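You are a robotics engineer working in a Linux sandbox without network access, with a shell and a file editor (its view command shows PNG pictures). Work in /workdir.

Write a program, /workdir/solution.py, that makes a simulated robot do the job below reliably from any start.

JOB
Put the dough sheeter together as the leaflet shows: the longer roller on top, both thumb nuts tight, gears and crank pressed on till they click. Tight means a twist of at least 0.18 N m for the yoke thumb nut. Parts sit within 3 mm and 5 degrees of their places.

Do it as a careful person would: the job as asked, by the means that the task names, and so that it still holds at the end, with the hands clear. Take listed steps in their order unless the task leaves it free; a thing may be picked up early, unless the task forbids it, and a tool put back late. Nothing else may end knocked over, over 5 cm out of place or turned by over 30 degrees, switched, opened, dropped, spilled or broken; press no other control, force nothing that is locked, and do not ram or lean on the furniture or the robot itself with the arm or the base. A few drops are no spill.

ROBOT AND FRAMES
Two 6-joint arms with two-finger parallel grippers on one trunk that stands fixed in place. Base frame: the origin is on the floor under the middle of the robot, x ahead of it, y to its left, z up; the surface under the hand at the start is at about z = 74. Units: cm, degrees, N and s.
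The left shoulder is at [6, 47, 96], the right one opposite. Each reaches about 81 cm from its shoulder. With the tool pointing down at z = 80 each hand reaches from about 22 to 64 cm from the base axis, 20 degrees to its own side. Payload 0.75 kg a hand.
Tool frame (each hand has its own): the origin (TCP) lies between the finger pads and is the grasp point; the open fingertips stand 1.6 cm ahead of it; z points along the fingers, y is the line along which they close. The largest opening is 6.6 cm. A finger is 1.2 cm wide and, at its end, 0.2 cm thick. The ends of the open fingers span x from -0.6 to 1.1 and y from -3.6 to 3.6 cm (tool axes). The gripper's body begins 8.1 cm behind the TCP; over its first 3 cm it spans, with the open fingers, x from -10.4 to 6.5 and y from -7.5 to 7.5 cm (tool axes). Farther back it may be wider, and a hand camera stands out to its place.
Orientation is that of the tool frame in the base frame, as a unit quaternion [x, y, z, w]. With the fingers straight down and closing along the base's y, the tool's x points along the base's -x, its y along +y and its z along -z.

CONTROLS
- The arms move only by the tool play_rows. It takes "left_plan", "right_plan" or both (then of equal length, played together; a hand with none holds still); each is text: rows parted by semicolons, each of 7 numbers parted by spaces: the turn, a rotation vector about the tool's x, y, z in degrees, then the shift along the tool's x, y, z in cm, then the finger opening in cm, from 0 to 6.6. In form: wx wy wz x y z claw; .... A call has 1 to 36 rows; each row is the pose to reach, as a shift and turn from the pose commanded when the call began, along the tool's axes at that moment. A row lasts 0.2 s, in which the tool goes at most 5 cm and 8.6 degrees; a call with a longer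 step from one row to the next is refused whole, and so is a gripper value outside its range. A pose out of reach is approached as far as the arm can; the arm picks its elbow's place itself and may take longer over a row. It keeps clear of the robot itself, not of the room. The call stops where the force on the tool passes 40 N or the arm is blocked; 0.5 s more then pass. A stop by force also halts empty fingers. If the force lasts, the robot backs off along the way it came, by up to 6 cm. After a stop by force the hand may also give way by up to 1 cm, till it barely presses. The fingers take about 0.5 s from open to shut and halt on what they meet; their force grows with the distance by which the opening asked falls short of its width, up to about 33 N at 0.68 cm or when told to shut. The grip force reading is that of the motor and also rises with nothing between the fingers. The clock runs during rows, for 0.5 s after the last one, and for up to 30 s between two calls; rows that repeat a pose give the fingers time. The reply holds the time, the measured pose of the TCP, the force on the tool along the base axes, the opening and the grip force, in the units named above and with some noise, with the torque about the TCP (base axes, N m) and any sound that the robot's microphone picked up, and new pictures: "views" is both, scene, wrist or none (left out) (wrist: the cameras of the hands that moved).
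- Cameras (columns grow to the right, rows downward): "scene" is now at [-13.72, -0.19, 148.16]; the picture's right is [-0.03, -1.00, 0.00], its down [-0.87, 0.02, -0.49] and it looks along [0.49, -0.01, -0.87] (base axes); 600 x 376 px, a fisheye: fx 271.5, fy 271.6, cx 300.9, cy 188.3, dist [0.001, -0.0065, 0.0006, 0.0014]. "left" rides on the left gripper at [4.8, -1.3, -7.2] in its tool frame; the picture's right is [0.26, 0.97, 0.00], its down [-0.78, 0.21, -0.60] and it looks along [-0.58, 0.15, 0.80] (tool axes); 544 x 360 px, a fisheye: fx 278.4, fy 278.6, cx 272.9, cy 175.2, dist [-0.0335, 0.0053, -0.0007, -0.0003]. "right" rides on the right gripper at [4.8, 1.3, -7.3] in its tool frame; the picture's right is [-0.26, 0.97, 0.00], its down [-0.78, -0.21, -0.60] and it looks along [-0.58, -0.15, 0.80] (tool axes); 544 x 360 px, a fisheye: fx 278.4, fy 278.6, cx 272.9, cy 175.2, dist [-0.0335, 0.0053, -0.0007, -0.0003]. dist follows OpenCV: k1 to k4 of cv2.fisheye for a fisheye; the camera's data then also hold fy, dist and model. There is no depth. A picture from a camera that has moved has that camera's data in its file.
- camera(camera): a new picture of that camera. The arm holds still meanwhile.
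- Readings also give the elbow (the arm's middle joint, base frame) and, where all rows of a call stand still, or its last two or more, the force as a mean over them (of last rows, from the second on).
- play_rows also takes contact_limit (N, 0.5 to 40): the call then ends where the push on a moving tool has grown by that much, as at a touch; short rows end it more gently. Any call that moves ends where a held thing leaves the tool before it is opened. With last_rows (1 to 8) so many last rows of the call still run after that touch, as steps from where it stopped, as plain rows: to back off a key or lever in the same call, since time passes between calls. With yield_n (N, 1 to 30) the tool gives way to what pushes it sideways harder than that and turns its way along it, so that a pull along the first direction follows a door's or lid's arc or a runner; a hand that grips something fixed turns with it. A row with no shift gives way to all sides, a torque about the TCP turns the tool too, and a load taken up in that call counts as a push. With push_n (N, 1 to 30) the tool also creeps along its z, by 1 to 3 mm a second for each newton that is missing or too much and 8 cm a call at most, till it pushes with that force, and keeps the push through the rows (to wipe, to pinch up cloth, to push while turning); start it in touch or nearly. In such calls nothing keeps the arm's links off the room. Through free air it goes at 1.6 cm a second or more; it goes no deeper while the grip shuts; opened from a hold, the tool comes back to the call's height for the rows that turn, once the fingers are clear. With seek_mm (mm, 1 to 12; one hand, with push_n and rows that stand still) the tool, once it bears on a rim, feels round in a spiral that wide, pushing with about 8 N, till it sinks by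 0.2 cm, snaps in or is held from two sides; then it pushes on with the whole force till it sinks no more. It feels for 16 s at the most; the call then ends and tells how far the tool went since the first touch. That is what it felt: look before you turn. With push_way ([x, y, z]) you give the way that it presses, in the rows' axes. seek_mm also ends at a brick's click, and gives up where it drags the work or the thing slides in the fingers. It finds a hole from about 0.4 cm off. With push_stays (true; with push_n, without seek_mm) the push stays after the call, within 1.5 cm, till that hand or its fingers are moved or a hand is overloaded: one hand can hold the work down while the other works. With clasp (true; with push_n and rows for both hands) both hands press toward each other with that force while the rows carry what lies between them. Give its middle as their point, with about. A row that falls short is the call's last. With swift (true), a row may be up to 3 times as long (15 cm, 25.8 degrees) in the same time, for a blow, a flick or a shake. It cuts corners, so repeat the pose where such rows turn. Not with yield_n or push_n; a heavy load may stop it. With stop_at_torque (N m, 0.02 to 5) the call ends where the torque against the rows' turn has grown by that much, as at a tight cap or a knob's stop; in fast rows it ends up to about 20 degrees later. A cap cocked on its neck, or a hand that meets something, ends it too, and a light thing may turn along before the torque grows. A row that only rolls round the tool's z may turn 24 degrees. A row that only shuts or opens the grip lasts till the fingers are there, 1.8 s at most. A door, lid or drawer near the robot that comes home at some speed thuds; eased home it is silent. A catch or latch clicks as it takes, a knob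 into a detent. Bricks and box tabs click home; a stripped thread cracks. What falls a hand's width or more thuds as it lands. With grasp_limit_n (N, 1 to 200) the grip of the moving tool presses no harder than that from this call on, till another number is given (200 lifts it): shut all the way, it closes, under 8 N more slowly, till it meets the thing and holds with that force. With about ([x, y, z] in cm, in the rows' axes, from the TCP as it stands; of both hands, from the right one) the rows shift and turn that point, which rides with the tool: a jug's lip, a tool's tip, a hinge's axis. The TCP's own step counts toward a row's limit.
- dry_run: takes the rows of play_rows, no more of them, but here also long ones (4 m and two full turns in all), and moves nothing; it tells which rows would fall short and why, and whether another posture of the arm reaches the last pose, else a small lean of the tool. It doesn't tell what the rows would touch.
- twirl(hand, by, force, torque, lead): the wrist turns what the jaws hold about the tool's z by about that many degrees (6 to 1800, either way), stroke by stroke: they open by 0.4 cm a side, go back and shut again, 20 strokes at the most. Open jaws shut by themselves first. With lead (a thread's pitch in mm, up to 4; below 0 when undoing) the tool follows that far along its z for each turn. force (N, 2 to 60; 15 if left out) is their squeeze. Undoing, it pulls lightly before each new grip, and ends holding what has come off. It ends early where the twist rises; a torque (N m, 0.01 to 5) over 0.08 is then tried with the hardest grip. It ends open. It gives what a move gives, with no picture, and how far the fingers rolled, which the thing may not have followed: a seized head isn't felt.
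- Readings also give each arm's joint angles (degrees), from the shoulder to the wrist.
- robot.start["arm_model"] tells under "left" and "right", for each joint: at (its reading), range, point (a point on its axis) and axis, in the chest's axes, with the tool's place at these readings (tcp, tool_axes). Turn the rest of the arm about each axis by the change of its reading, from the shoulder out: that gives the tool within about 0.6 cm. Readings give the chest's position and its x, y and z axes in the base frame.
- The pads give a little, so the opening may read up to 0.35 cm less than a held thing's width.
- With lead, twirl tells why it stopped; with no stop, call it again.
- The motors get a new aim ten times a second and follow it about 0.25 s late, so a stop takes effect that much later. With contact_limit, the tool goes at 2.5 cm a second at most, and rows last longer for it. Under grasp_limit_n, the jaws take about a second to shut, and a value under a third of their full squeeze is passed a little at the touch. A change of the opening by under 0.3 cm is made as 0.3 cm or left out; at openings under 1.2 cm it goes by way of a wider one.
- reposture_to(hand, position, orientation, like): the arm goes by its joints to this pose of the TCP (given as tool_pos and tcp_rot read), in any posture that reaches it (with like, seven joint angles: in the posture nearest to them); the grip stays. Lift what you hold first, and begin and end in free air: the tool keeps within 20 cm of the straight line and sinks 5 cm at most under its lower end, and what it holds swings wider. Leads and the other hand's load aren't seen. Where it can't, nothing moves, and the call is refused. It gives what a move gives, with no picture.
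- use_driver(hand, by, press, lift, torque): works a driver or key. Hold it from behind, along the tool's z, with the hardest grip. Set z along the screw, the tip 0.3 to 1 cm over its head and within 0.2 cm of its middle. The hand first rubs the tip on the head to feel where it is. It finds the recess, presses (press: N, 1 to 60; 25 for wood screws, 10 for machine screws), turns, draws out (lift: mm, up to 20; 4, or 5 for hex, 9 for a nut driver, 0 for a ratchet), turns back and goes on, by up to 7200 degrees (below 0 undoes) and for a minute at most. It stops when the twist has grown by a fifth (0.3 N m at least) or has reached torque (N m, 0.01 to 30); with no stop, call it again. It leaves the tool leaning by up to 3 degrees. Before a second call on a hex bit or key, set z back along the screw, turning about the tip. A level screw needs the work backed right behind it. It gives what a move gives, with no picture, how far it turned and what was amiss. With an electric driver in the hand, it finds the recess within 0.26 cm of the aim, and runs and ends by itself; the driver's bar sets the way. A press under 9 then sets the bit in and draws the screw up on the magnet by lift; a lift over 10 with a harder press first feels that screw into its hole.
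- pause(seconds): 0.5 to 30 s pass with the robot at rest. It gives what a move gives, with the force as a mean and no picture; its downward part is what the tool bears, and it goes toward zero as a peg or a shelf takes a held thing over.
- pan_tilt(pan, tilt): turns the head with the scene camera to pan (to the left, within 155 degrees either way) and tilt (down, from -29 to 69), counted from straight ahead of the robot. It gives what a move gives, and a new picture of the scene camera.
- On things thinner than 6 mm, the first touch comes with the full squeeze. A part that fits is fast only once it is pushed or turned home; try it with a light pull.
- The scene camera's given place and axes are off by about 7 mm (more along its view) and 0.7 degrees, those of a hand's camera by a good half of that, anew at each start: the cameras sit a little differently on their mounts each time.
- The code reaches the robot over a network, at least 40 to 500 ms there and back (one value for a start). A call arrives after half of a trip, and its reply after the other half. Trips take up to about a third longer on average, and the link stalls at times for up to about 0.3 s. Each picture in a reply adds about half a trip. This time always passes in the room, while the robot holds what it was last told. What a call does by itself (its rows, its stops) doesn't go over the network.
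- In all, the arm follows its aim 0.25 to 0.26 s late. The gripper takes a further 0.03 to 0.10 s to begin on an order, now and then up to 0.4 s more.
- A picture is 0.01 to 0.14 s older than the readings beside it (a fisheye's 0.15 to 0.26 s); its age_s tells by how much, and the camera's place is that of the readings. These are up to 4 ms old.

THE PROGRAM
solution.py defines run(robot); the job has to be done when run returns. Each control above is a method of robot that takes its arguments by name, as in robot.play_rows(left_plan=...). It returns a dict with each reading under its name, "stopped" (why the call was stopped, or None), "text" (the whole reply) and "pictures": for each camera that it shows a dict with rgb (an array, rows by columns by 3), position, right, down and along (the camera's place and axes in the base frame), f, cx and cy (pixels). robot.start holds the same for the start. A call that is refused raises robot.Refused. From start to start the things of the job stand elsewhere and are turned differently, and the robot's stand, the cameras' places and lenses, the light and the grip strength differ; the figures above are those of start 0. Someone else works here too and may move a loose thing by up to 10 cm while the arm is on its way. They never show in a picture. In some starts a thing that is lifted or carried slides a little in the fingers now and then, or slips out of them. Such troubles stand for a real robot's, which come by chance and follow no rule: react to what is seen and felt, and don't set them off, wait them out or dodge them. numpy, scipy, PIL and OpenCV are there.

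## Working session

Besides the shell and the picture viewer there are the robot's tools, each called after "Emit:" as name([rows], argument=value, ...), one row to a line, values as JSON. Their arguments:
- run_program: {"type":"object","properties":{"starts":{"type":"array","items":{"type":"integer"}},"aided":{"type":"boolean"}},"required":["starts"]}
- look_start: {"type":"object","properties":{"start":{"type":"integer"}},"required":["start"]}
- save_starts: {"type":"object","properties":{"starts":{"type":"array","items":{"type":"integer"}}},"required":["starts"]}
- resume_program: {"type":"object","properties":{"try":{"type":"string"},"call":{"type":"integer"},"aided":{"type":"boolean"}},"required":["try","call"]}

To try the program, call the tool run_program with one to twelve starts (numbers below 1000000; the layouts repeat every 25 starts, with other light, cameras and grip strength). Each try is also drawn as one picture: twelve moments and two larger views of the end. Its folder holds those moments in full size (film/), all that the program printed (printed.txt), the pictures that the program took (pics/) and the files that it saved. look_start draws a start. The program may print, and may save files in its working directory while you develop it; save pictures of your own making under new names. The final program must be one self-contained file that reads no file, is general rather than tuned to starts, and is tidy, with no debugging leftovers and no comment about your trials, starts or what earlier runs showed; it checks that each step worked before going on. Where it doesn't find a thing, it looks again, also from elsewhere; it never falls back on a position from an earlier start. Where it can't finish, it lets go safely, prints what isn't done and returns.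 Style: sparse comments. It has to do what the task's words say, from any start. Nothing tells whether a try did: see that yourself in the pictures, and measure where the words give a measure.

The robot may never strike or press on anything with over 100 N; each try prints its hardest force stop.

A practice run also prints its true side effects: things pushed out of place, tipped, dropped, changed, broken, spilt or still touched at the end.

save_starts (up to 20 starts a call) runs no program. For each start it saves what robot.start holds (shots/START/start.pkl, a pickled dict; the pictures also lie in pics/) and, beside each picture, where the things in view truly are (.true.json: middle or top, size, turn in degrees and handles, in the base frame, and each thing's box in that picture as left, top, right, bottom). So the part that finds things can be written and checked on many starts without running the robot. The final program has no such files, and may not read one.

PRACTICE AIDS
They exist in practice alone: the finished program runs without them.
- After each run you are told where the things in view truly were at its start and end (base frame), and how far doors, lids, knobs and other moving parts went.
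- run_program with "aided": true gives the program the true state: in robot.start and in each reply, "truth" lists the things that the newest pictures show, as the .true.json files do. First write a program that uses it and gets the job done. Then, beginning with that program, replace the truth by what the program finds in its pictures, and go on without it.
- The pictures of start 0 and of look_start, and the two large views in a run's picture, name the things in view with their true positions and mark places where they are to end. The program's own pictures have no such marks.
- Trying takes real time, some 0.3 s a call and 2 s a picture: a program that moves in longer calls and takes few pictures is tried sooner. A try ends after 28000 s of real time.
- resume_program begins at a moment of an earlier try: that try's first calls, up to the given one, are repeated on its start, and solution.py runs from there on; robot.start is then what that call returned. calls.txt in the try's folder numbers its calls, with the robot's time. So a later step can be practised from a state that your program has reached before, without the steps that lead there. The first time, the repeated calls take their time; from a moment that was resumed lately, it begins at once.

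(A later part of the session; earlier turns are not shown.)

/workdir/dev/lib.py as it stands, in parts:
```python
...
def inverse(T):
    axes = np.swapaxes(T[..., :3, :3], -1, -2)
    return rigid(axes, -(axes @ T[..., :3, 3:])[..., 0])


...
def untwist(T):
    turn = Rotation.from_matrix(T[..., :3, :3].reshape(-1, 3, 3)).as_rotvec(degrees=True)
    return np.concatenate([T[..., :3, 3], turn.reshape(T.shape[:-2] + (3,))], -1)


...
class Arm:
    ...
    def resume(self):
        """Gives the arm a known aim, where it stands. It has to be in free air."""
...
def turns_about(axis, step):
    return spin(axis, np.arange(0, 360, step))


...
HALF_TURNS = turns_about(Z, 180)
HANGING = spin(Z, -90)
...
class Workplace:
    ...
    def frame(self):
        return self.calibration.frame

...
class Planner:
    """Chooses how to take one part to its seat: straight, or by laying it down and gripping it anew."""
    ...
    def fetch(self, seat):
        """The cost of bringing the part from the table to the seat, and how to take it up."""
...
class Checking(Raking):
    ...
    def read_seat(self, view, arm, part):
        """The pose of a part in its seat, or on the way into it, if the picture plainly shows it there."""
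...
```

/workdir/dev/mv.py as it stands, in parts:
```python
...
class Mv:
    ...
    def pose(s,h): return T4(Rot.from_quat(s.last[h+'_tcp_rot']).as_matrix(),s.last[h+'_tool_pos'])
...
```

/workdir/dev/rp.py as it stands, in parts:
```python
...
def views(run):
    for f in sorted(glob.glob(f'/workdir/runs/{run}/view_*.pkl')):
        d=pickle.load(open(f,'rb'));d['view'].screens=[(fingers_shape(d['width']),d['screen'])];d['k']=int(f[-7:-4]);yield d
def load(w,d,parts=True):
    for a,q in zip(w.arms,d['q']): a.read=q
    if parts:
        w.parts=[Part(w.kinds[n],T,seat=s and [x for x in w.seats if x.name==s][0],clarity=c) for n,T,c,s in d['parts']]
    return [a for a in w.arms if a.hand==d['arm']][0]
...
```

Emit:
run_program(starts=[161,162,163,164,165,166,167,168,169,170,171,179])

```text
start 161: the program ran to its end; ended at 1866 s after 713 calls; force stops 0; side effects: none; picture: runs/058_start161/film.png
truly, at the start (base frame, cm): brass bottom bearing middle [49.4, 11.4, 74.7], turned 56.0 degrees; brass bottom bearing middle [23.9, 18.5, 74.7], turned 42.0 degrees; white middle bearing middle [25.2, -4.6, 75.9], turned 27.0 degrees; white middle bearing middle [28.3, 49.9, 75.9], turned 99.0 degrees; black top bearing middle [24.2, 31.5, 75.7], turned -140.0 degrees; black top bearing middle [22.4, 49.2, 75.7], turned -20.0 degrees; lower sheeter roller middle [34.2, 32.5, 76.6], turned 7.0 degrees; upper sheeter roller middle [41.9, 32.7, 76.6], turned -173.0 degrees; green sheeter yoke middle [23.7, 3.8, 74.5], turned 168.0 degrees; green sheeter yoke middle [51.3, -39.7, 74.5], turned -21.0 degrees; yoke thumb nut middle [47.4, -15.9, 74.6], turned -91.0 degrees; yoke thumb nut middle [55.5, -18.7, 74.6], turned -79.0 degrees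; white sheeter gear middle [41.6, -26.2, 75.1], turned -81.0 degrees; red sheeter gear middle [38.9, -40.3, 75.1], turned 145.0 degrees; sheeter crank middle [34.3, -15.5, 75.0], turned 52.0 degrees; roller rest middle [37.9, 33.9, 74.7], turned -83.0 degrees
truly, at the end (base frame, cm): black top bearing middle [35.0, 12.4, 87.0], turned -90.0 degrees; black top bearing middle [35.0, -2.4, 87.0], turned -90.0 degrees; lower sheeter roller middle [35.0, 4.1, 81.6], turned 0.0 degrees; upper sheeter roller middle [35.0, 3.3, 85.3], turned -180.0 degrees; green sheeter yoke middle [35.0, 12.4, 89.3], turned -90.0 degrees; green sheeter yoke middle [34.9, -2.4, 89.3], turned 90.0 degrees; yoke thumb nut middle [32.3, 12.4, 90.4], turned -18.0 degrees; yoke thumb nut middle [32.3, -2.4, 90.4], turned 18.0 degrees; white sheeter gear middle [35.0, -4.8, 81.6], turned -180.0 degrees; red sheeter gear middle [35.0, -4.8, 85.3], turned -180.0 degrees; sheeter crank middle [35.0, -8.9, 82.3], turned 179.0 degrees; roller rest middle [37.9, 33.9, 74.7], turned -83.0 degrees
  swing -0.03
DONE
t 1865.8 cpu 132 views 119 MB 211

start 162: the program ran to its end; ended at 1791 s after 679 calls; force stops 0; side effects: none; picture: runs/058_start162/film.png
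truly, at the start (base frame, cm): brass bottom bearing middle [30.8, 32.1, 74.7], turned -144.0 degrees; brass bottom bearing middle [28.7, -17.1, 74.7], turned 92.0 degrees; white middle bearing middle [23.8, 18.4, 75.9], turned 89.0 degrees; white middle bearing middle [40.6, 40.9, 75.9], turned 124.0 degrees; black top bearing middle [24.1, 39.0, 75.7], turned 105.0 degrees; black top bearing middle [28.0, 11.9, 75.7], turned 9.0 degrees; lower sheeter roller middle [44.4, 22.4, 76.6], turned -13.0 degrees; upper sheeter roller middle [51.7, 20.0, 76.6], turned 167.0 degrees; green sheeter yoke middle [46.2, -33.5, 74.5], turned -148.0 degrees; green sheeter yoke middle [57.3, -44.2, 74.5], turned 129.0 degrees; yoke thumb nut middle [68.5, -38.8, 74.6], turned 19.0 degrees; yoke thumb nut middle [53.8, -15.7, 74.6], turned 27.0 degrees; white sheeter gear middle [22.3, -3.2, 75.1], turned 7.0 degrees; red sheeter gear middle [56.3, -27.9, 75.1], turned 74.0 degrees; sheeter crank middle [44.8, -23.7, 75.0], turned -179.0 degrees; roller rest middle [48.4, 22.5, 74.7], turned -103.0 degrees
truly, at the end (base frame, cm): white middle bearing middle [40.0, -12.4, 83.5], turned -90.0 degrees; black top bearing middle [40.0, -12.4, 87.0], turned 90.0 degrees; black top bearing middle [40.0, 2.5, 87.0], turned -90.0 degrees; lower sheeter roller middle [40.0, -5.9, 81.6], turned 0.0 degrees; upper sheeter roller middle [40.0, -6.7, 85.3], turned 180.0 degrees; green sheeter yoke middle [40.0, 2.5, 89.3], turned 90.0 degrees; green sheeter yoke middle [39.9, -12.5, 89.3], turned 90.0 degrees; yoke thumb nut middle [37.3, -12.4, 90.4], turned -161.0 degrees; yoke thumb nut middle [37.3, 2.4, 90.4], turned -25.0 degrees; white sheeter gear middle [40.0, -14.8, 81.6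], turned 0.0 degrees; red sheeter gear middle [40.0, -14.8, 85.3], turned 0.0 degrees; sheeter crank middle [39.9, -18.9, 82.3], turned 179.0 degrees
  swing 16.85
  swing 6.12
  swing 4.67
  swing -3.19
  swing -5.47
  swing -2.88
DONE
t 1790.5 cpu 90 views 95 MB 220

start 163: the program ran to its end; ended at 1905 s after 788 calls; force stops 0; side effects: none; picture: runs/058_start163/film.png
truly, at the start (base frame, cm): brass bottom bearing middle [30.8, 2.7, 74.7], turned -111.0 degrees; brass bottom bearing middle [42.8, 12.1, 74.7], turned -123.0 degrees; white middle bearing middle [60.4, 11.8, 75.9], turned 72.0 degrees; white middle bearing middle [65.6, 26.4, 75.9], turned -37.0 degrees; black top bearing middle [39.3, -0.7, 75.7], turned -146.0 degrees; black top bearing middle [41.0, 35.0, 75.7], turned 36.0 degrees; lower sheeter roller middle [48.8, 30.7, 76.6], turned 4.0 degrees; upper sheeter roller middle [56.5, 30.6, 76.6], turned -176.0 degrees; green sheeter yoke middle [48.9, -16.4, 74.5], turned -110.0 degrees; green sheeter yoke middle [40.0, -31.9, 74.5], turned -79.0 degrees; yoke thumb nut middle [38.6, -21.7, 74.6], turned -138.0 degrees; yoke thumb nut middle [37.2, -11.6, 74.6], turned 158.0 degrees; white sheeter gear middle [34.5, -38.6, 75.1], turned -134.0 degrees; red sheeter gear middle [62.1, -19.4, 75.1], turned 141.0 degrees; sheeter crank middle [59.3, -32.4, 75.0], turned -169.0 degrees; roller rest middle [52.5, 32.0, 74.7], turned -86.0 degrees
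truly, at the end (base frame, cm): brass bottom bearing middle [50.0, -7.4, 80.9], turned -90.0 degrees; white middle bearing middle [50.0, -7.4, 83.5], turned 90.0 degrees; white middle bearing middle [50.0, 7.5, 83.5], turned -90.0 degrees; black top bearing middle [50.0, -7.4, 87.0], turned -90.0 degrees; black top bearing middle [50.0, 7.5, 87.0], turned -90.0 degrees; lower sheeter roller middle [50.0, -0.9, 81.6], turned -2.0 degrees; upper sheeter roller middle [50.0, -1.7, 85.3], turned -180.0 degrees; green sheeter yoke middle [50.0, -7.4, 89.3], turned 90.0 degrees; green sheeter yoke middle [50.1, 7.3, 89.3], turned 90.0 degrees; yoke thumb nut middle [47.3, -7.4, 90.4], turned -28.0 degrees; yoke thumb nut middle [47.3, 7.4, 90.4], turned -119.0 degrees; white sheeter gear middle [50.0, -9.7, 81.6], turned 0.0 degrees; red sheeter gear middle [50.1, -9.8, 85.3], turned -180.0 degrees; sheeter crank middle [50.1, -13.9, 82.3], turned 2.0 degrees; roller rest middle [52.5, 32.0, 74.7], turned -86.0 degrees
SETBACK white gear the white gear is not gripped as meant call 684
SETBACK white gear the white gear is not gripped as meant call 692
  swing -5.26
  swing -4.45
  swing 0.42
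DONE
t 1904.7 cpu 108 views 108 MB 210

start 164: the program ran to its end; ended at 2258 s after 916 calls; force stops 0; side effects: none; picture: runs/058_start164/film.png
truly, at the start (base frame, cm): brass bottom bearing middle [33.3, -15.1, 74.7], turned 67.0 degrees; brass bottom bearing middle [54.7, 19.5, 74.7], turned 14.0 degrees; white middle bearing middle [33.5, 33.0, 75.9], turned 42.0 degrees; white middle bearing middle [35.8, 40.3, 75.9], turned -34.0 degrees; black top bearing middle [39.0, 20.7, 75.7], turned 104.0 degrees; black top bearing middle [59.8, 21.3, 75.7], turned -11.0 degrees; lower sheeter roller middle [48.9, 37.1, 76.6], turned 6.0 degrees; upper sheeter roller middle [56.6, 37.2, 76.6], turned -174.0 degrees; green sheeter yoke middle [66.7, -28.5, 74.5], turned 32.0 degrees; yoke thumb nut middle [59.1, -17.0, 74.6], turned 129.0 degrees; yoke thumb nut middle [59.7, -3.5, 74.6], turned 23.0 degrees; white sheeter gear middle [28.9, -29.7, 75.1], turned 151.0 degrees; red sheeter gear middle [48.8, -9.0, 75.1], turned 10.0 degrees; sheeter crank middle [50.7, -29.1, 75.0], turned 10.0 degrees; roller rest middle [52.6, 38.5, 74.7], turned -84.0 degrees
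truly, at the end (base frame, cm): black top bearing middle [45.0, 12.5, 87.0], turned 90.0 degrees; black top bearing middle [45.0, -2.4, 87.0], turned 90.0 degrees; lower sheeter roller middle [44.9, 4.1, 81.6], turned 0.0 degrees; upper sheeter roller middle [44.9, 3.3, 85.3], turned 1.0 degrees; green sheeter yoke middle [45.0, -2.5, 89.3], turned 90.0 degrees; green sheeter yoke middle [45.0, 12.4, 89.3], turned -90.0 degrees; yoke thumb nut middle [42.3, 12.4, 90.4], turned -153.0 degrees; yoke thumb nut middle [42.3, -2.4, 90.4], turned -34.0 degrees; white sheeter gear middle [44.9, -4.7, 81.6], turned 0.0 degrees; red sheeter gear middle [44.9, -4.7, 85.3], turned -180.0 degrees; sheeter crank middle [45.0, -8.9, 82.3], turned 1.0 degrees; roller rest middle [52.5, 38.5, 74.7], turned -84.0 degrees
  push yoke [63.51  4.66 74.5 ] 9.93 True ('left', array([ 0.79, -9.14]), array([65.34, -3.83, 74.5 ])) call 243
  efforts inf inf
  push yoke [63.51  4.66 74.5 ] 10.1 False ('left', array([ 1.82, -9.08]), array([63.86, -3.55, 74.5 ])) call 280
  efforts 56.05 58.01
  push yoke [64.44 -3.39 74.5 ] 2.13 False ('left', array([-0.97, -4.13]), array([64.43, -6.11, 74.5 ])) call 292
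  efforts 46.96 42.31
  push yoke [64.44 -3.39 74.5 ] 1.95 False ('left', array([ 0.17, -3.3 ]), array([64.38, -5.7 , 74.5 ])) call 295
  efforts 50.32 40.09
  push yoke [64.44 -4.82 74.5 ] 6.68 True ('right', array([ -1.84, -10.8 ]), array([ 63.05, -15.21,  74.5 ])) call 305
  efforts 47.34 34.92
  push yoke [64.44 -4.82 74.5 ] 4.76 False ('right', array([-0.36, -8.62]), array([ 63.6 , -12.45,  74.5 ])) call 335
  efforts 45.26 18.98
  push yoke [ 64.4  -13.03  74.5 ] 4.32 False ('right', array([-8.02, -1.49]), array([ 60.63, -14.87,  74.5 ])) call 351
  efforts 37.95 21.75
  push yoke [ 59.12 -14.76  74.5 ] 0.62 False ('right', array([-2.45,  5.39]), array([ 56.07, -12.3 ,  74.5 ])) call 359
  efforts 49.87 16.1
SETBACK right yoke the fingers did not get round the yoke call 407
SETBACK left thumb nut rm stopped: stopped in row 4 (left hand): the held thing left the tool call 603
  swing 16.94
  swing 5.86
  swing 3.05
  swing -6.48
  swing 0.77
DONE
t 2257.6 cpu 232 views 149 MB 215

start 165: the program ran to its end; ended at 1777 s after 655 calls; force stops 0; side effects: none; picture: runs/058_start165/film.png
truly, at the start (base frame, cm): brass bottom bearing middle [26.4, 0.1, 74.7], turned 89.0 degrees; brass bottom bearing middle [43.7, 15.0, 74.7], turned -13.0 degrees; white middle bearing middle [31.7, 17.6, 75.9], turned 160.0 degrees; white middle bearing middle [58.1, 18.3, 75.9], turned 11.0 degrees; black top bearing middle [30.4, 29.6, 75.7], turned 46.0 degrees; black top bearing middle [29.4, 41.1, 75.7], turned 78.0 degrees; lower sheeter roller middle [42.9, 30.8, 76.6], turned 8.0 degrees; upper sheeter roller middle [50.6, 31.1, 76.6], turned -172.0 degrees; green sheeter yoke middle [41.5, -40.0, 74.5], turned 166.0 degrees; green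 sheeter yoke middle [24.7, -38.0, 74.5], turned -101.0 degrees; yoke thumb nut middle [52.2, -36.0, 74.6], turned 67.0 degrees; yoke thumb nut middle [46.3, -15.1, 74.6], turned -163.0 degrees; white sheeter gear middle [53.6, -20.1, 75.1], turned -27.0 degrees; red sheeter gear middle [28.0, -23.7, 75.1], turned 15.0 degrees; sheeter crank middle [64.9, -25.0, 75.0], turned 39.0 degrees; roller rest middle [46.6, 32.2, 74.7], turned -82.0 degrees
truly, at the end (base frame, cm): black top bearing middle [40.0, 7.5, 87.0], turned -90.0 degrees; black top bearing middle [40.0, -7.4, 87.0], turned -90.0 degrees; lower sheeter roller middle [40.0, -0.9, 81.6], turned 0.0 degrees; upper sheeter roller middle [40.0, -1.7, 85.3], turned 180.0 degrees; green sheeter yoke middle [39.9, 7.5, 89.3], turned 90.0 degrees; green sheeter yoke middle [40.0, -7.3, 89.3], turned 90.0 degrees; yoke thumb nut middle [37.3, -7.4, 90.4], turned 128.0 degrees; yoke thumb nut middle [37.3, 7.4, 90.4], turned 152.0 degrees; red sheeter gear middle [40.0, -9.8, 85.3], turned 0.0 degrees; sheeter crank middle [39.9, -13.9, 82.3], turned 180.0 degrees; roller rest middle [46.6, 32.2, 74.7], turned -83.0 degrees
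SETBACK right bottom bearing  stopped: stopped in row 21 (right hand): the held thing left the tool call 119
  swing 40.76
  swing 24.9
  swing 9.83
  swing 7.23
  swing -6.06
  swing -4.37
  swing -2.76
DONE
t 1777.2 cpu 119 views 121 MB 215

start 166: the program ran to its end; ended at 2297 s after 855 calls; force stops 0; side effects: none; picture: runs/058_start166/film.png
truly, at the start (base frame, cm): brass bottom bearing middle [55.9, 23.0, 74.7], turned -98.0 degrees; brass bottom bearing middle [58.3, 36.1, 74.7], turned 122.0 degrees; white middle bearing middle [72.3, 42.9, 75.9], turned 4.0 degrees; white middle bearing middle [61.1, 29.6, 75.9], turned 91.0 degrees; black top bearing middle [32.2, 10.6, 75.7], turned 25.0 degrees; black top bearing middle [42.0, 20.8, 75.7], turned -35.0 degrees; lower sheeter roller middle [39.6, 39.3, 76.6], turned -14.0 degrees; upper sheeter roller middle [46.9, 36.8, 76.6], turned 166.0 degrees; green sheeter yoke middle [67.1, -35.3, 74.5], turned 43.0 degrees; yoke thumb nut middle [51.1, -11.7, 74.6], turned -40.0 degrees; yoke thumb nut middle [63.3, -6.2, 74.6], turned 92.0 degrees; white sheeter gear middle [57.5, -26.5, 75.1], turned 103.0 degrees; red sheeter gear middle [32.5, -31.9, 75.1], turned 112.0 degrees; sheeter crank middle [33.4, -17.8, 75.0], turned -145.0 degrees; roller rest middle [43.5, 39.3, 74.7], turned -104.0 degrees
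truly, at the end (base frame, cm): black top bearing middle [45.0, -2.5, 87.0], turned 90.0 degrees; black top bearing middle [45.0, 12.4, 87.0], turned 90.0 degrees; lower sheeter roller middle [45.0, 3.9, 81.6], turned 0.0 degrees; upper sheeter roller middle [45.0, 3.2, 85.3], turned 0.0 degrees; green sheeter yoke middle [44.9, 12.4, 89.3], turned -90.0 degrees; green sheeter yoke middle [45.0, -2.4, 89.3], turned 90.0 degrees; yoke thumb nut middle [42.3, 12.4, 90.4], turned -69.0 degrees; yoke thumb nut middle [42.3, -2.4, 90.4], turned 86.0 degrees; red sheeter gear middle [44.9, -4.9, 85.3], turned 180.0 degrees; sheeter crank middle [45.1, -9.0, 82.3], turned 0.0 degrees; roller rest middle [43.4, 39.3, 74.7], turned -103.0 degrees
  push yoke [59.04  5.75 74.5 ] 8.17 True ('right', array([1.26, 4.2 ]), array([60.63,  9.  , 74.5 ])) call 265
  efforts 49.34 46.0
  push yoke [59.04  5.75 74.5 ] 9.1 False ('right', array([3.72, 3.96]), array([60.32,  9.64, 74.5 ])) call 287
  efforts 45.37 36.68
  push yoke [59.48  7.24 74.5 ] 6.53 False ('right', array([1.96, 4.04]), array([60.36,  9.72, 74.5 ])) call 300
  efforts 44.0 40.02
  push yoke [60.22  9.18 74.5 ] 2.36 False ('right', array([1.06, 1.06]), array([60.52, 10.07, 74.5 ])) call 307
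  efforts 46.76 39.14
  push yoke [60.47  9.8  74.5 ] 1.84 False ('right', array([2.28, 1.29]), array([60.68, 10.5 , 74.5 ])) call 313
  efforts 38.73 39.02
  push yoke [60.71 10.32 74.5 ] 10.35 True ('left', array([-2.45,  6.51]), array([60.83, 15.09, 74.5 ])) call 323
  efforts 38.53 47.13
SETBACK left yoke the yoke is not gripped as meant call 338
  push yoke [60.69 10.31 74.5 ] 10.59 True ('left', array([-3.4 ,  6.12]), array([60.89, 14.93, 74.5 ])) call 339
  efforts 44.82 40.85
  push yoke [60.69 10.31 74.5 ] 14.68 False ('left', array([-1.79, 10.67]), array([62.46, 17.95, 74.5 ])) call 363
  efforts 38.49 8.83
  swing 28.27
  swing 27.54
  swing 27.53
  swing 27.78
  swing 27.74
  swing 27.47
  swing 27.56
  swing 27.87
SETBACK the crank does not hang straight down call 791
  swing 27.5
  swing 27.59
  swing 13.15
  swing 6.14
  swing -5.98
  swing -4.92
  swing 3.87
  swing 4.7
SETBACK the crank does not hang straight down call 854
FAILED Setback('the crank does not hang straight down') call 854
t 2296.5 cpu 297 views 156 MB 220

start 167: the program ran to its end; ended at 1890 s after 773 calls; force stops 0; side effects: none; picture: runs/058_start167/film.png
truly, at the start (base frame, cm): brass bottom bearing middle [31.2, -10.9, 74.7], turned 118.0 degrees; brass bottom bearing middle [53.9, -17.5, 74.7], turned 91.0 degrees; white middle bearing middle [53.8, 0.8, 75.9], turned -113.0 degrees; white middle bearing middle [31.4, 5.2, 75.9], turned -19.0 degrees; black top bearing middle [36.8, 5.8, 75.7], turned 9.0 degrees; black top bearing middle [29.8, -5.6, 75.7], turned -99.0 degrees; lower sheeter roller middle [44.0, 19.4, 76.6], turned -2.0 degrees; upper sheeter roller middle [51.6, 18.5, 76.6], turned 178.0 degrees; green sheeter yoke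 middle [41.7, -28.7, 74.5], turned -92.0 degrees; green sheeter yoke middle [22.9, -13.1, 74.5], turned 168.0 degrees; yoke thumb nut middle [35.7, -57.2, 74.6], turned 26.0 degrees; yoke thumb nut middle [54.5, -29.8, 74.6], turned -71.0 degrees; white sheeter gear middle [45.6, -35.8, 75.1], turned -53.0 degrees; red sheeter gear middle [48.1, -57.0, 75.1], turned 14.0 degrees; sheeter crank middle [33.8, -39.1, 75.0], turned -63.0 degrees; roller rest middle [47.8, 20.3, 74.7], turned -92.0 degrees
truly, at the end (base frame, cm): white middle bearing middle [40.0, -17.5, 83.5], turned 90.0 degrees; black top bearing middle [40.0, -17.4, 87.0], turned 90.0 degrees; lower sheeter roller middle [40.0, -10.9, 81.6], turned 0.0 degrees; upper sheeter roller middle [40.0, -11.7, 85.3], turned 0.0 degrees; green sheeter yoke middle [40.0, -17.4, 89.3], turned -90.0 degrees; green sheeter yoke middle [40.1, -2.6, 89.3], turned 89.0 degrees; yoke thumb nut middle [37.3, -2.6, 90.4], turned 14.0 degrees; yoke thumb nut middle [37.3, -17.4, 90.4], turned 13.0 degrees; white sheeter gear middle [40.0, -19.8, 81.6], turned 0.0 degrees; red sheeter gear middle [39.9, -19.8, 85.3], turned 180.0 degrees; sheeter crank middle [40.1, -23.9, 82.3], turned 0.0 degrees
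  push bottom bearing [ 57.83 -24.35  75.15] 5.14 True ('right', array([-2.84, -2.71]), array([ 55.37, -25.79,  75.15])) call 122
  efforts 37.46 66.65
SETBACK right thumb nut m stopped: stopped in row 7 (right hand): the held thing left the tool call 521
SETBACK right thumb nut m stopped: stopped in row 9 (right hand): the held thing left the tool call 535
  swing 26.85
  swing 11.07
  swing 3.96
  swing 2.18
DONE
t 1889.5 cpu 179 views 130 MB 217

start 168: the program ran to its end; ended at 1967 s after 716 calls; force stops 1, the hardest at 44 N; side effects: none; picture: runs/058_start168/film.png
truly, at the start (base frame, cm): brass bottom bearing middle [48.0, 31.5, 74.7], turned -74.0 degrees; brass bottom bearing middle [38.9, -5.6, 74.7], turned -67.0 degrees; white middle bearing middle [36.8, 6.1, 75.9], turned 37.0 degrees; white middle bearing middle [47.4, 6.1, 75.9], turned -66.0 degrees; black top bearing middle [38.5, 26.4, 75.7], turned 96.0 degrees; black top bearing middle [61.3, 3.2, 75.7], turned -46.0 degrees; lower sheeter roller middle [53.6, 18.8, 76.6], turned -1.0 degrees; upper sheeter roller middle [61.3, 17.9, 76.6], turned 179.0 degrees; green sheeter yoke middle [55.6, -32.4, 74.5], turned 173.0 degrees; green sheeter yoke middle [42.4, -42.7, 74.5], turned 122.0 degrees; yoke thumb nut middle [45.0, -34.3, 74.6], turned -36.0 degrees; yoke thumb nut middle [73.1, -38.7, 74.6], turned 62.0 degrees; white sheeter gear middle [37.1, -22.4, 75.1], turned -120.0 degrees; red sheeter gear middle [37.8, -35.7, 75.1], turned 94.0 degrees; roller rest middle [57.5, 19.6, 74.7], turned -91.0 degrees
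truly, at the end (base frame, cm): brass bottom bearing middle [50.0, -17.4, 80.9], turned 90.0 degrees; white middle bearing middle [50.0, -17.5, 83.5], turned -90.0 degrees; black top bearing middle [50.0, -2.5, 87.0], turned -90.0 degrees; black top bearing middle [50.0, -17.5, 87.0], turned -90.0 degrees; lower sheeter roller middle [50.0, -10.9, 81.6], turned 0.0 degrees; upper sheeter roller middle [50.0, -11.7, 85.3], turned 91.0 degrees; green sheeter yoke middle [50.0, -17.3, 89.3], turned 90.0 degrees; green sheeter yoke middle [50.0, -2.5, 89.3], turned -91.0 degrees; yoke thumb nut middle [47.3, -2.6, 90.4], turned -147.0 degrees; yoke thumb nut middle [47.3, -17.4, 90.4], turned 154.0 degrees; white sheeter gear middle [49.9, -19.7, 81.6], turned 0.0 degrees; red sheeter gear middle [49.9, -19.7, 85.3], turned 0.0 degrees; sheeter crank middle [49.9, -23.9, 82.3], turned 173.0 degrees
SETBACK left bottom bearing e tool passed its limit at 44 N (the readings are from after the stop) call 65
  push crank [ 64.46 -11.98  75.01] 5.11 True ('right', array([ 4.39, -0.57]), array([ 67.84, -11.58,  75.01])) call 273
  efforts inf inf
  push crank [ 64.46 -11.98  75.01] 9.04 False ('right', array([-3.06, -7.61]), array([ 60.87, -18.23,  75.01])) call 281
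  efforts inf 43.31
  swing 21.35
  swing 7.67
  swing 6.04
  swing -5.32
  swing -0.31
DONE
t 1967.0 cpu 176 views 120 MB 222

start 169: the program ran to its end; ended at 1980 s after 807 calls; force stops 0; side effects: none; picture: runs/058_start169/film.png
truly, at the start (base frame, cm): brass bottom bearing middle [56.2, 4.7, 74.7], turned -104.0 degrees; brass bottom bearing middle [28.6, 28.0, 74.7], turned 116.0 degrees; white middle bearing middle [22.6, -8.9, 75.9], turned -23.0 degrees; white middle bearing middle [46.2, 6.3, 75.9], turned 123.0 degrees; black top bearing middle [37.5, 18.2, 75.7], turned 88.0 degrees; black top bearing middle [24.1, 1.8, 75.7], turned 155.0 degrees; lower sheeter roller middle [46.7, 22.7, 76.6], turned -2.0 degrees; upper sheeter roller middle [54.4, 21.8, 76.6], turned 178.0 degrees; green sheeter yoke middle [33.1, -24.5, 74.5], turned 96.0 degrees; green sheeter yoke middle [33.9, -41.2, 74.5], turned 52.0 degrees; yoke thumb nut middle [45.6, -32.6, 74.6], turned 166.0 degrees; yoke thumb nut middle [47.8, -43.3, 74.6], turned 17.0 degrees; white sheeter gear middle [38.9, 5.9, 75.1], turned -41.0 degrees; red sheeter gear middle [55.1, -18.8, 75.1], turned -75.0 degrees; sheeter crank middle [65.2, -49.3, 75.0], turned -1.0 degrees; roller rest middle [50.6, 23.6, 74.7], turned -92.0 degrees
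truly, at the end (base frame, cm): black top bearing middle [40.0, -2.5, 87.0], turned 90.0 degrees; lower sheeter roller middle [40.0, -10.9, 81.6], turned 0.0 degrees; upper sheeter roller middle [40.0, -11.7, 85.3], turned 1.0 degrees; green sheeter yoke middle [40.1, -17.3, 89.3], turned 90.0 degrees; green sheeter yoke middle [40.0, -2.5, 89.3], turned -90.0 degrees; yoke thumb nut middle [37.3, -2.6, 90.4], turned 105.0 degrees; yoke thumb nut middle [37.3, -17.4, 90.4], turned 113.0 degrees; white sheeter gear middle [40.0, -19.7, 81.6], turned 180.0 degrees; sheeter crank middle [40.0, -23.9, 82.3], turned 178.0 degrees
SETBACK right middle bearing the right middle bearing does not go down call 259
SETBACK right thumb nut m stopped: stopped in row 7 (right hand): the held thing left the tool call 509
  swing 32.73
  swing 18.4
  swing 5.3
  swing 5.18
  swing -0.75
DONE
t 1980.0 cpu 157 views 137 MB 220

start 170: the program ran to its end; ended at 1446 s after 580 calls; force stops 0; side effects: none; picture: runs/058_start170/film.png
truly, at the start (base frame, cm): brass bottom bearing middle [33.0, 32.3, 74.7], turned -170.0 degrees; brass bottom bearing middle [58.9, 3.9, 74.7], turned 21.0 degrees; white middle bearing middle [28.1, 9.4, 75.9], turned -5.0 degrees; white middle bearing middle [50.0, 13.6, 75.9], turned -89.0 degrees; black top bearing middle [24.8, 40.5, 75.7], turned 24.0 degrees; black top bearing middle [40.5, 13.9, 75.7], turned -107.0 degrees; lower sheeter roller middle [45.9, 30.4, 76.6], turned -10.0 degrees; upper sheeter roller middle [53.3, 28.3, 76.6], turned 170.0 degrees; green sheeter yoke middle [25.9, -17.9, 74.5], turned 94.0 degrees; green sheeter yoke middle [42.3, -17.2, 74.5], turned 131.0 degrees; yoke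 thumb nut middle [56.2, -28.8, 74.6], turned 150.0 degrees; yoke thumb nut middle [46.4, -40.5, 74.6], turned -149.0 degrees; white sheeter gear middle [25.4, -6.0, 75.1], turned 161.0 degrees; red sheeter gear middle [37.3, -42.6, 75.1], turned 47.0 degrees; sheeter crank middle [45.5, -32.0, 75.0], turned -68.0 degrees; roller rest middle [49.8, 30.6, 74.7], turned -100.0 degrees
truly, at the end (base frame, cm): black top bearing middle [40.0, 7.4, 87.0], turned -90.0 degrees; black top bearing middle [40.0, -7.5, 87.0], turned -90.0 degrees; lower sheeter roller middle [40.0, -0.9, 81.6], turned 0.0 degrees; upper sheeter roller middle [40.0, -1.8, 85.3], turned -180.0 degrees; green sheeter yoke middle [40.1, 7.3, 89.3], turned -90.0 degrees; green sheeter yoke middle [40.0, -7.4, 89.3], turned 91.0 degrees; yoke thumb nut middle [37.3, -7.4, 90.4], turned -129.0 degrees; yoke thumb nut middle [37.3, 7.4, 90.4], turned 7.0 degrees; white sheeter gear middle [40.0, -9.8, 81.6], turned -180.0 degrees; red sheeter gear middle [40.1, -9.8, 85.3], turned -180.0 degrees; sheeter crank middle [40.0, -14.0, 82.3], turned 179.0 degrees; roller rest middle [49.7, 30.6, 74.7], turned -100.0 degrees
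SETBACK right middle bearing the middle bearing is not gripped as meant call 185
  swing 0.18
DONE
t 1446.2 cpu 101 views 101 MB 222

start 171: the program ran to its end; ended at 1589 s after 591 calls; force stops 0; side effects: none; picture: runs/058_start171/film.png
truly, at the start (base frame, cm): brass bottom bearing middle [41.9, -4.1, 74.7], turned 62.0 degrees; brass bottom bearing middle [31.3, -16.0, 74.7], turned 170.0 degrees; white middle bearing middle [25.1, -28.8, 75.9], turned -76.0 degrees; black top bearing middle [30.8, -2.0, 75.7], turned -20.0 degrees; black top bearing middle [59.0, 16.9, 75.7], turned -67.0 degrees; lower sheeter roller middle [42.6, 10.7, 76.6], turned 14.0 degrees; upper sheeter roller middle [50.2, 11.9, 76.6], turned -166.0 degrees; green sheeter yoke middle [48.8, -40.5, 74.5], turned -72.0 degrees; green sheeter yoke middle [57.9, -32.3, 74.5], turned -56.0 degrees; yoke thumb nut middle [27.2, -48.1, 74.6], turned 97.0 degrees; yoke thumb nut middle [38.9, -56.7, 74.6], turned -112.0 degrees; white sheeter gear middle [24.3, -6.3, 75.1], turned -75.0 degrees; red sheeter gear middle [37.6, -47.4, 75.1], turned -102.0 degrees; sheeter crank middle [51.9, -60.3, 75.0], turned 49.0 degrees; roller rest middle [46.0, 12.6, 74.7], turned -76.0 degrees
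truly, at the end (base frame, cm): black top bearing middle [40.0, -12.5, 87.0], turned -90.0 degrees; black top bearing middle [40.0, -27.4, 87.0], turned 90.0 degrees; lower sheeter roller middle [40.0, -20.9, 81.6], turned 0.0 degrees; upper sheeter roller middle [40.0, -21.7, 85.3], turned -180.0 degrees; green sheeter yoke middle [39.9, -12.6, 89.3], turned -89.0 degrees; green sheeter yoke middle [39.9, -27.5, 89.3], turned -90.0 degrees; yoke thumb nut middle [37.3, -27.4, 90.4], turned 170.0 degrees; yoke thumb nut middle [37.3, -12.6, 90.4], turned -31.0 degrees; white sheeter gear middle [40.0, -29.8, 81.6], turned 180.0 degrees; red sheeter gear middle [40.0, -29.7, 85.3], turned 0.0 degrees; sheeter crank middle [40.0, -33.9, 82.3], turned 71.0 degrees
  swing 25.66
  swing 9.91
  swing 6.33
  swing -6.09
  swing 0.17
DONE
t 1588.9 cpu 111 views 102 MB 214

start 179: the program ran to its end; ended at 1970 s after 781 calls; force stops 0; side effects: none; picture: runs/058_start179/film.png
truly, at the start (base frame, cm): brass bottom bearing middle [35.7, 2.2, 74.7], turned -3.0 degrees; brass bottom bearing middle [41.9, 22.2, 74.7], turned -6.0 degrees; white middle bearing middle [34.3, 10.0, 75.9], turned -147.0 degrees; white middle bearing middle [46.6, 42.9, 75.9], turned 83.0 degrees; black top bearing middle [34.6, 19.8, 75.7], turned -105.0 degrees; lower sheeter roller middle [58.2, 29.9, 76.6], turned -34.0 degrees; upper sheeter roller middle [64.1, 25.0, 76.6], turned 146.0 degrees; green sheeter yoke middle [46.3, -32.9, 74.5], turned 13.0 degrees; green sheeter yoke middle [57.3, -46.8, 74.5], turned 71.0 degrees; yoke thumb nut middle [38.8, -48.1, 74.6], turned 82.0 degrees; yoke thumb nut middle [40.0, -39.0, 74.6], turned -19.0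 degrees; white sheeter gear middle [54.4, -21.8, 75.1], turned 89.0 degrees; red sheeter gear middle [62.6, -13.8, 75.1], turned 57.0 degrees; sheeter crank middle [75.5, -40.3, 75.0], turned -74.0 degrees
truly, at the end (base frame, cm): brass bottom bearing middle [50.0, -12.4, 80.9], turned -90.0 degrees; brass bottom bearing middle [50.0, 2.4, 80.9], turned 90.0 degrees; white middle bearing middle [50.0, -12.4, 83.5], turned 90.0 degrees; white middle bearing middle [50.0, 2.4, 83.5], turned -90.0 degrees; black top bearing middle [50.0, 2.4, 87.0], turned 90.0 degrees; black top bearing middle [50.0, -12.4, 87.0], turned -90.0 degrees; lower sheeter roller middle [50.0, -5.9, 81.6], turned 0.0 degrees; upper sheeter roller middle [50.0, -6.7, 85.3], turned -180.0 degrees; green sheeter yoke middle [50.1, 2.3, 89.3], turned -90.0 degrees; green sheeter yoke middle [50.0, -12.3, 89.3], turned -90.0 degrees; yoke thumb nut middle [47.3, -12.4, 90.4], turned -1.0 degrees; yoke thumb nut middle [47.3, 2.4, 90.4], turned -69.0 degrees; sheeter crank middle [50.0, -18.9, 82.3], turned 1.0 degrees
  push top bearing [64.01 -2.26 75.7 ] 3.69 True ('left', array([ 4.18, -3.84]), array([67.2 , -5.34, 75.7 ])) call 255
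  efforts inf inf
  push top bearing [64.01 -2.26 75.7 ] 3.57 False ('left', array([ 5.17, -4.36]), array([67.36, -5.19, 75.7 ])) call 279
  efforts inf inf
  push top bearing [67.22 -5.29 75.7 ] 2.7 False ('left', array([-0.7 , -3.18]), array([67.33, -7.  , 75.7 ])) call 293
  efforts inf inf
  push top bearing [66.82 -7.02 75.7 ] 1.88 True ('right', array([ 2.92, -2.2 ]), array([68.22, -7.11, 75.7 ])) call 305
  efforts inf inf
  push top bearing [66.82 -7.02 75.7 ] 2.11 False ('right', array([ 3.58, -2.65]), array([68.24, -7.64, 75.7 ])) call 320
  efforts inf inf
  push top bearing [68.45 -7.91 75.7 ] 2.72 False ('right', array([-2.04, -4.68]), array([ 66.85, -11.52,  75.7 ])) call 332
  efforts inf 38.35
  swing 0.17
DONE
t 1969.6 cpu 236 views 137 MB 220
```

```bash
cd /workdir; for s in 162 165 166 171 161; do echo "--- $s"; awk '/checkpoint s14/{f=1} f' runs/058_start$s/log.txt | grep -E "short.* z |press|down|swing|handle" | cut -c1-170 | head -16; done; cat dev/rp.py
```

```text
--- 162
  short -0.0 z [-0.65  0.38 -0.65] right
  press 9 [-2.93  6.95  1.19] [-0.03 -0.1   0.04 -0.22 -0.03 -0.06] []
  press 16 [ 0.62 16.14  2.36] [-0.09  0.02  0.04 -0.26 -0.07 -0.03] ['snap']
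  down -0.02 [-0.06  0.02  0.03 -0.27 -0.26  0.12] [-3.2 -1.4 -2. ]
  swing 16.85
  handle 1.85 [ 0.33  0.02 -0.12  0.09 -0.38 -0.03]
  swing 6.12
  handle 1.85 [ 0.11  0.02 -0.04  0.21 -0.3  -0.06]
  swing 4.67
  handle 1.85 [-0.02  0.05 -0.02  0.27  0.11  0.5 ]
  swing -3.19
  handle 1.85 [-0.02 -0.03  0.14  0.97  0.48  0.62]
  swing -5.47
  handle 1.85 [ 0.11  0.1  -0.01  0.06 -0.27  0.04]
  swing -2.88
--- 165
  short -0.0 z [-0.42  0.8  -0.43] right
  press 9 [-0.15  9.24  0.16] [ 0.05 -0.17 -0.01 -0.02  0.11  0.11] []
  press 16 [ 0.02 15.75 -0.54] [-0.02 -0.07  0.04 -0.    0.31  0.16] ['snap']
  down 0.11 [-0.01 -0.11  0.   -0.04  0.21  0.19] [-1.8 -0.1 -1.9]
  swing 40.76
  handle 1.85 [-0.05 -0.02  0.04  0.53  0.05  0.26]
  swing 24.9
  handle 1.85 [ 0.16  0.04 -0.06  0.02 -0.27 -0.18]
  swing 9.83
  handle 1.85 [ 0.38 -0.04 -0.04  0.24 -0.92 -0.5 ]
  swing 7.23
  handle 1.85 [ 0.16  0.14  0.03  0.46 -0.45 -0.16]
  swing -6.06
  handle 1.85 [ 0.2   0.1   0.01  0.15 -0.37 -0.27]
  swing -4.37
  handle 1.85 [ 0.03 -0.01 -0.11  0.03 -0.09  0.1 ]
--- 166
  short 0.0 z [-0.44  0.79 -0.43] right
  press 9 [ 1.28 10.56  0.53] [-0.01 -0.15  0.03 -0.19  0.45 -0.03] []
  press 16 [-2.17 15.74  1.84] [-0.12 -0.07 -0.02 -0.44  0.63 -0.02] ['snap']
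  down 0.04 [-0.1  -0.04 -0.03 -0.48  0.54  0.07] [-3.   0.1 -1.2]
  swing 28.27
  handle 1.99 [ 1.23 -0.54  0.32  0.47 -0.92 -1.48]
  swing 27.54
  handle 2.2 [ 1.18 -0.45  0.33  0.49 -0.5  -1.72]
  swing 27.53
  handle 2.53 [ 1.06 -0.42  0.28  0.39 -0.75 -1.32]
  swing 27.78
  handle 1.99 [ 1.24 -0.48  0.49  0.5  -0.69 -1.54]
  swing 27.74
  handle 2.19 [ 1.22 -0.51  0.32  0.39 -0.55 -1.6 ]
  swing 27.47
  handle 2.39 [ 1.15 -0.53  0.27  0.33 -0.48 -1.56]
--- 171
  short 0.0 z [-0.66  0.38 -0.65] right
  press 9 [-0.98  9.44  0.52] [-0.03 -0.1  -0.03 -0.04 -0.03  0.1 ] []
  press 16 [-5.44 15.59 -1.94] [-0.06  0.01 -0.04  0.03 -0.11  0.31] ['snap']
  down -0.01 [-0.08  0.01 -0.02  0.02 -0.14  0.3 ] [ 0.4  0.6 -1.4]
  swing 25.66
  handle 1.84 [ 0.05 -0.1  -0.15 -0.23 -0.22  0.06]
  swing 9.91
  handle 1.84 [-0.1  -0.01 -0.09 -0.14  0.17  0.  ]
  swing 6.33
  handle 1.86 [-0.08 -0.01 -0.21 -0.19  0.11 -0.15]
  swing -6.09
  handle 1.86 [-0.07 -0.04 -0.11 -0.19  0.27 -0.  ]
  swing 0.17
--- 161
  short 0.0 z [ 0.01  0.79 -0.61] right
  press 9 [0.06 9.65 0.64] [ 0.07 -0.08 -0.02  0.06  0.09 -0.15] []
  press 16 [-1.19 17.    0.86] [ 0.03 -0.04  0.    0.12 -0.1  -0.03] []
  press 21 [-0.95 19.19  2.13] [-0.08  0.05 -0.02  0.06  0.05 -0.05] ['snap']
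  down -0.0 [-0.06  0.   -0.06 -0.09  0.24 -0.01] [-1.6  1.  -1.4]
  swing -0.03
from exp import *
import glob
def views(run):
    for f in sorted(glob.glob(f'/workdir/runs/{run}/view_*.pkl')):
        d=pickle.load(open(f,'rb'));d['view'].screens=[(fingers_shape(d['width']),d['screen'])];d['k']=int(f[-7:-4]);yield d
def load(w,d,parts=True):
    for a,q in zip(w.arms,d['q']): a.read=q
    if parts:
        w.parts=[Part(w.kinds[n],T,seat=s and [x for x in w.seats if x.name==s][0],clarity=c) for n,T,c,s in d['parts']]
    return [a for a in w.arms if a.hand==d['arm']][0]
def show(g,tag):
    return [(p.kind.name[:6],*map(float,x)) for p,*x in getattr(g,'judged',[])[:3]]
```

```bash
cd /workdir/dev; cat > c9.py <<'EOF'
from rp import *
import lib,os
lib.log_view=lib.say=lambda *a,**k:None
for run in sorted(r for r in os.listdir('../runs') if r[:3] in sys.argv[1].split(',')):
    w=resume(f'{run}/ck_s14.pkl',None);out=[]
    for d in views(run):
        if d['tag']!='seated' or d['target'] is None or d['parts'][d['target']][0]!='crank': continue
        arm=load(w,d);c=w.parts[d['target']];c.home=c.pose
        plumb=w.frame@c.seat.pose@HANGING
        if not out: out.append(f"in {untwist(inverse(plumb)@c.pose)[5]:.0f} z {np.round((d['screen'])[:3,2],2)}:")
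        T=w.read_seat(d['view'],arm,c)
        out.append('None' if T is None else f'{untwist(inverse(plumb)@T)[5]:.0f}')
        if len(out)>2: break
    print(run,*out,flush=True)
EOF
python c9.py 053,054,058
```

```text
053_start137 in 90 z [ 0.    0.38 -0.92]: -0
053_start138 in 105 z [ 0.24  0.12 -0.96]: -3
053_start139 in 90 z [ 0.01  0.8  -0.61]: -1
053_start140 in 90 z [ 0.   0.8 -0.6]: -0
053_start141 in 90 z [-0.02  0.8  -0.6 ]: -1
053_start142 in 90 z [-0.    0.12 -0.99]: 0
053_start143 in 90 z [-0.01 -0.01 -1.  ]: 1
053_start144 in 90 z [-0.    0.38 -0.92]: 0
053_start145 in 90 z [ 0.02  0.28 -0.96]: 1
053_start146 in 90 z [-0.    0.37 -0.93]: -1
053_start147 in 90 z [-0.01  0.62 -0.79]: -1
053_start154 in 90 z [-0.    0.79 -0.62]: -0
054_start148 in 90 z [-0.    0.62 -0.79]: -1
054_start149 in 90 z [ 0.01  0.79 -0.61]: -2
054_start150 in 90 z [ 0.    0.12 -0.99]: -0
054_start151 in 105 z [ 0.28  0.   -0.96]: 14
054_start152 in 90 z [-0.    0.39 -0.92]: -1
054_start153 in 90 z [ 0.01  0.8  -0.59]: -0
054_start155 in 15 z [-0.57  0.8  -0.17]: 9
054_start156 in 90 z [-0.    0.8  -0.61]: -1
054_start157 in 165 z [ 0.96  0.13 -0.26]: 159
054_start158 in 90 z [ 0.01  0.64 -0.77]: 0
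054_start159 in 90 z [-0.    0.79 -0.61]: -1
054_start160 in 90 z [-0.01  0.8  -0.6 ]: 4
058_start161 in 90 z [ 0.01  0.79 -0.61]: -1 -0
058_start162 in 45 z [-0.66  0.38 -0.65]: 17 17
058_start163 in 120 z [ 0.5   0.13 -0.86]: -5 -5
058_start164 in 45 z [-0.42  0.8  -0.43]: 18 17
058_start165 in 45 z [-0.42  0.8  -0.43]: 41 41
058_start166 in 45 z [-0.44  0.79 -0.43]: 28 28
058_start167 in 45 z [-0.71  0.13 -0.69]: 27 27
058_start168 in 45 z [-0.41  0.81 -0.42]: 22 21
058_start169 in 45 z [-0.64  0.38 -0.67]: 32 33
058_start170 in 90 z [ 0.02  0.27 -0.96]: -1 0
058_start171 in 45 z [-0.66  0.38 -0.65]: 25 26
058_start179 in 90 z [ 0.01  0.62 -0.78]: 0 0
```

```bash
cd /workdir/dev; cat > c8.py <<'EOF'
from rp import *
import lib,os
lib.log_view=lib.say=lambda *a,**k:None
for run in sorted(r for r in os.listdir('../runs') if r[:3] in sys.argv[1].split(',')):
    w=resume(f'{run}/ck_s14.pkl',None);out=[];w.mishaps=[]
    c=[p for p in w.parts if p.kind.name=='crank']
    if not c: continue
    c=c[0];s=w.seats[-1];plumb=w.frame@s.pose@HANGING
    for turns in (turns_about(Z,15),HALF_TURNS):
        s.turns=turns;cost,a,b=Planner(w,c).fetch(s)
        out.append(f"{cost:.1f} "+(f"{untwist(inverse(plumb)@b.pose)[5]:.0f}" if b and b.site.seat else 'relay'))
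    print(run,w.frame[:2,3].round(),*out,sep=' | ',flush=True)
EOF
python c8.py 053,054,058
```

```text
053_start137 | [41. -5.] | 1.3 90 | 1.3 90
053_start138 | [50. -0.] | 3.0 105 | 3.0 90
053_start139 | [45.  5.] | 0.4 90 | 0.4 90
053_start140 | [40. -0.] | 27.6 relay | 27.6 relay
053_start141 | [45.  5.] | 0.4 90 | 0.4 90
053_start142 | [ 40. -10.] | 3.5 90 | 3.5 90
053_start143 | [ 50. -10.] | 5.9 90 | 5.9 90
053_start144 | [ 41. -10.] | 2.2 90 | 2.2 90
053_start145 | [40. -0.] | 3.2 90 | 3.2 90
053_start146 | [ 40. -20.] | 1.3 90 | 1.3 90
053_start147 | [40.  0.] | 0.8 90 | 0.8 90
053_start154 | [51. -5.] | 3.3 90 | 3.3 90
054_start148 | [ 45. -15.] | 0.8 90 | 0.8 90
054_start149 | [40. 10.] | 0.4 90 | 0.4 90
054_start150 | [40. -5.] | 1.9 90 | 1.9 90
054_start151 | [55. -5.] | 5.1 105 | 5.4 90
054_start152 | [40.  0.] | 1.3 90 | 1.3 90
054_start153 | [50.  0.] | 0.4 90 | 0.4 90
054_start155 | [ 45. -11.] | 28.0 relay | 27.8 relay
054_start156 | [40. 10.] | 0.4 90 | 0.4 90
054_start157 | [40. 20.] | 2.2 165 | 15.0 relay
054_start158 | [45. -1.] | 0.8 90 | 0.8 90
054_start159 | [40. -0.] | 0.4 90 | 0.4 90
054_start160 | [44.  6.] | 0.4 90 | 0.4 90
058_start161 | [35.  5.] | 0.4 90 | 0.4 90
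058_start162 | [41. -5.] | 1.3 90 | 1.3 90
058_start163 | [50. -0.] | 2.9 105 | 2.9 90
058_start164 | [45.  5.] | 0.4 90 | 0.4 90
058_start165 | [40. -0.] | 27.4 relay | 27.5 relay
058_start166 | [45.  5.] | 0.4 90 | 0.4 90
058_start167 | [ 40. -10.] | 3.5 90 | 3.5 90
058_start168 | [ 50. -10.] | 34.6 relay | 34.7 relay
058_start169 | [ 41. -10.] | 2.2 90 | 2.2 90
058_start170 | [40. -0.] | 3.2 90 | 3.2 90
058_start171 | [ 40. -20.] | 1.3 90 | 1.3 90
058_start179 | [51. -5.] | 3.3 90 | 3.3 90
```

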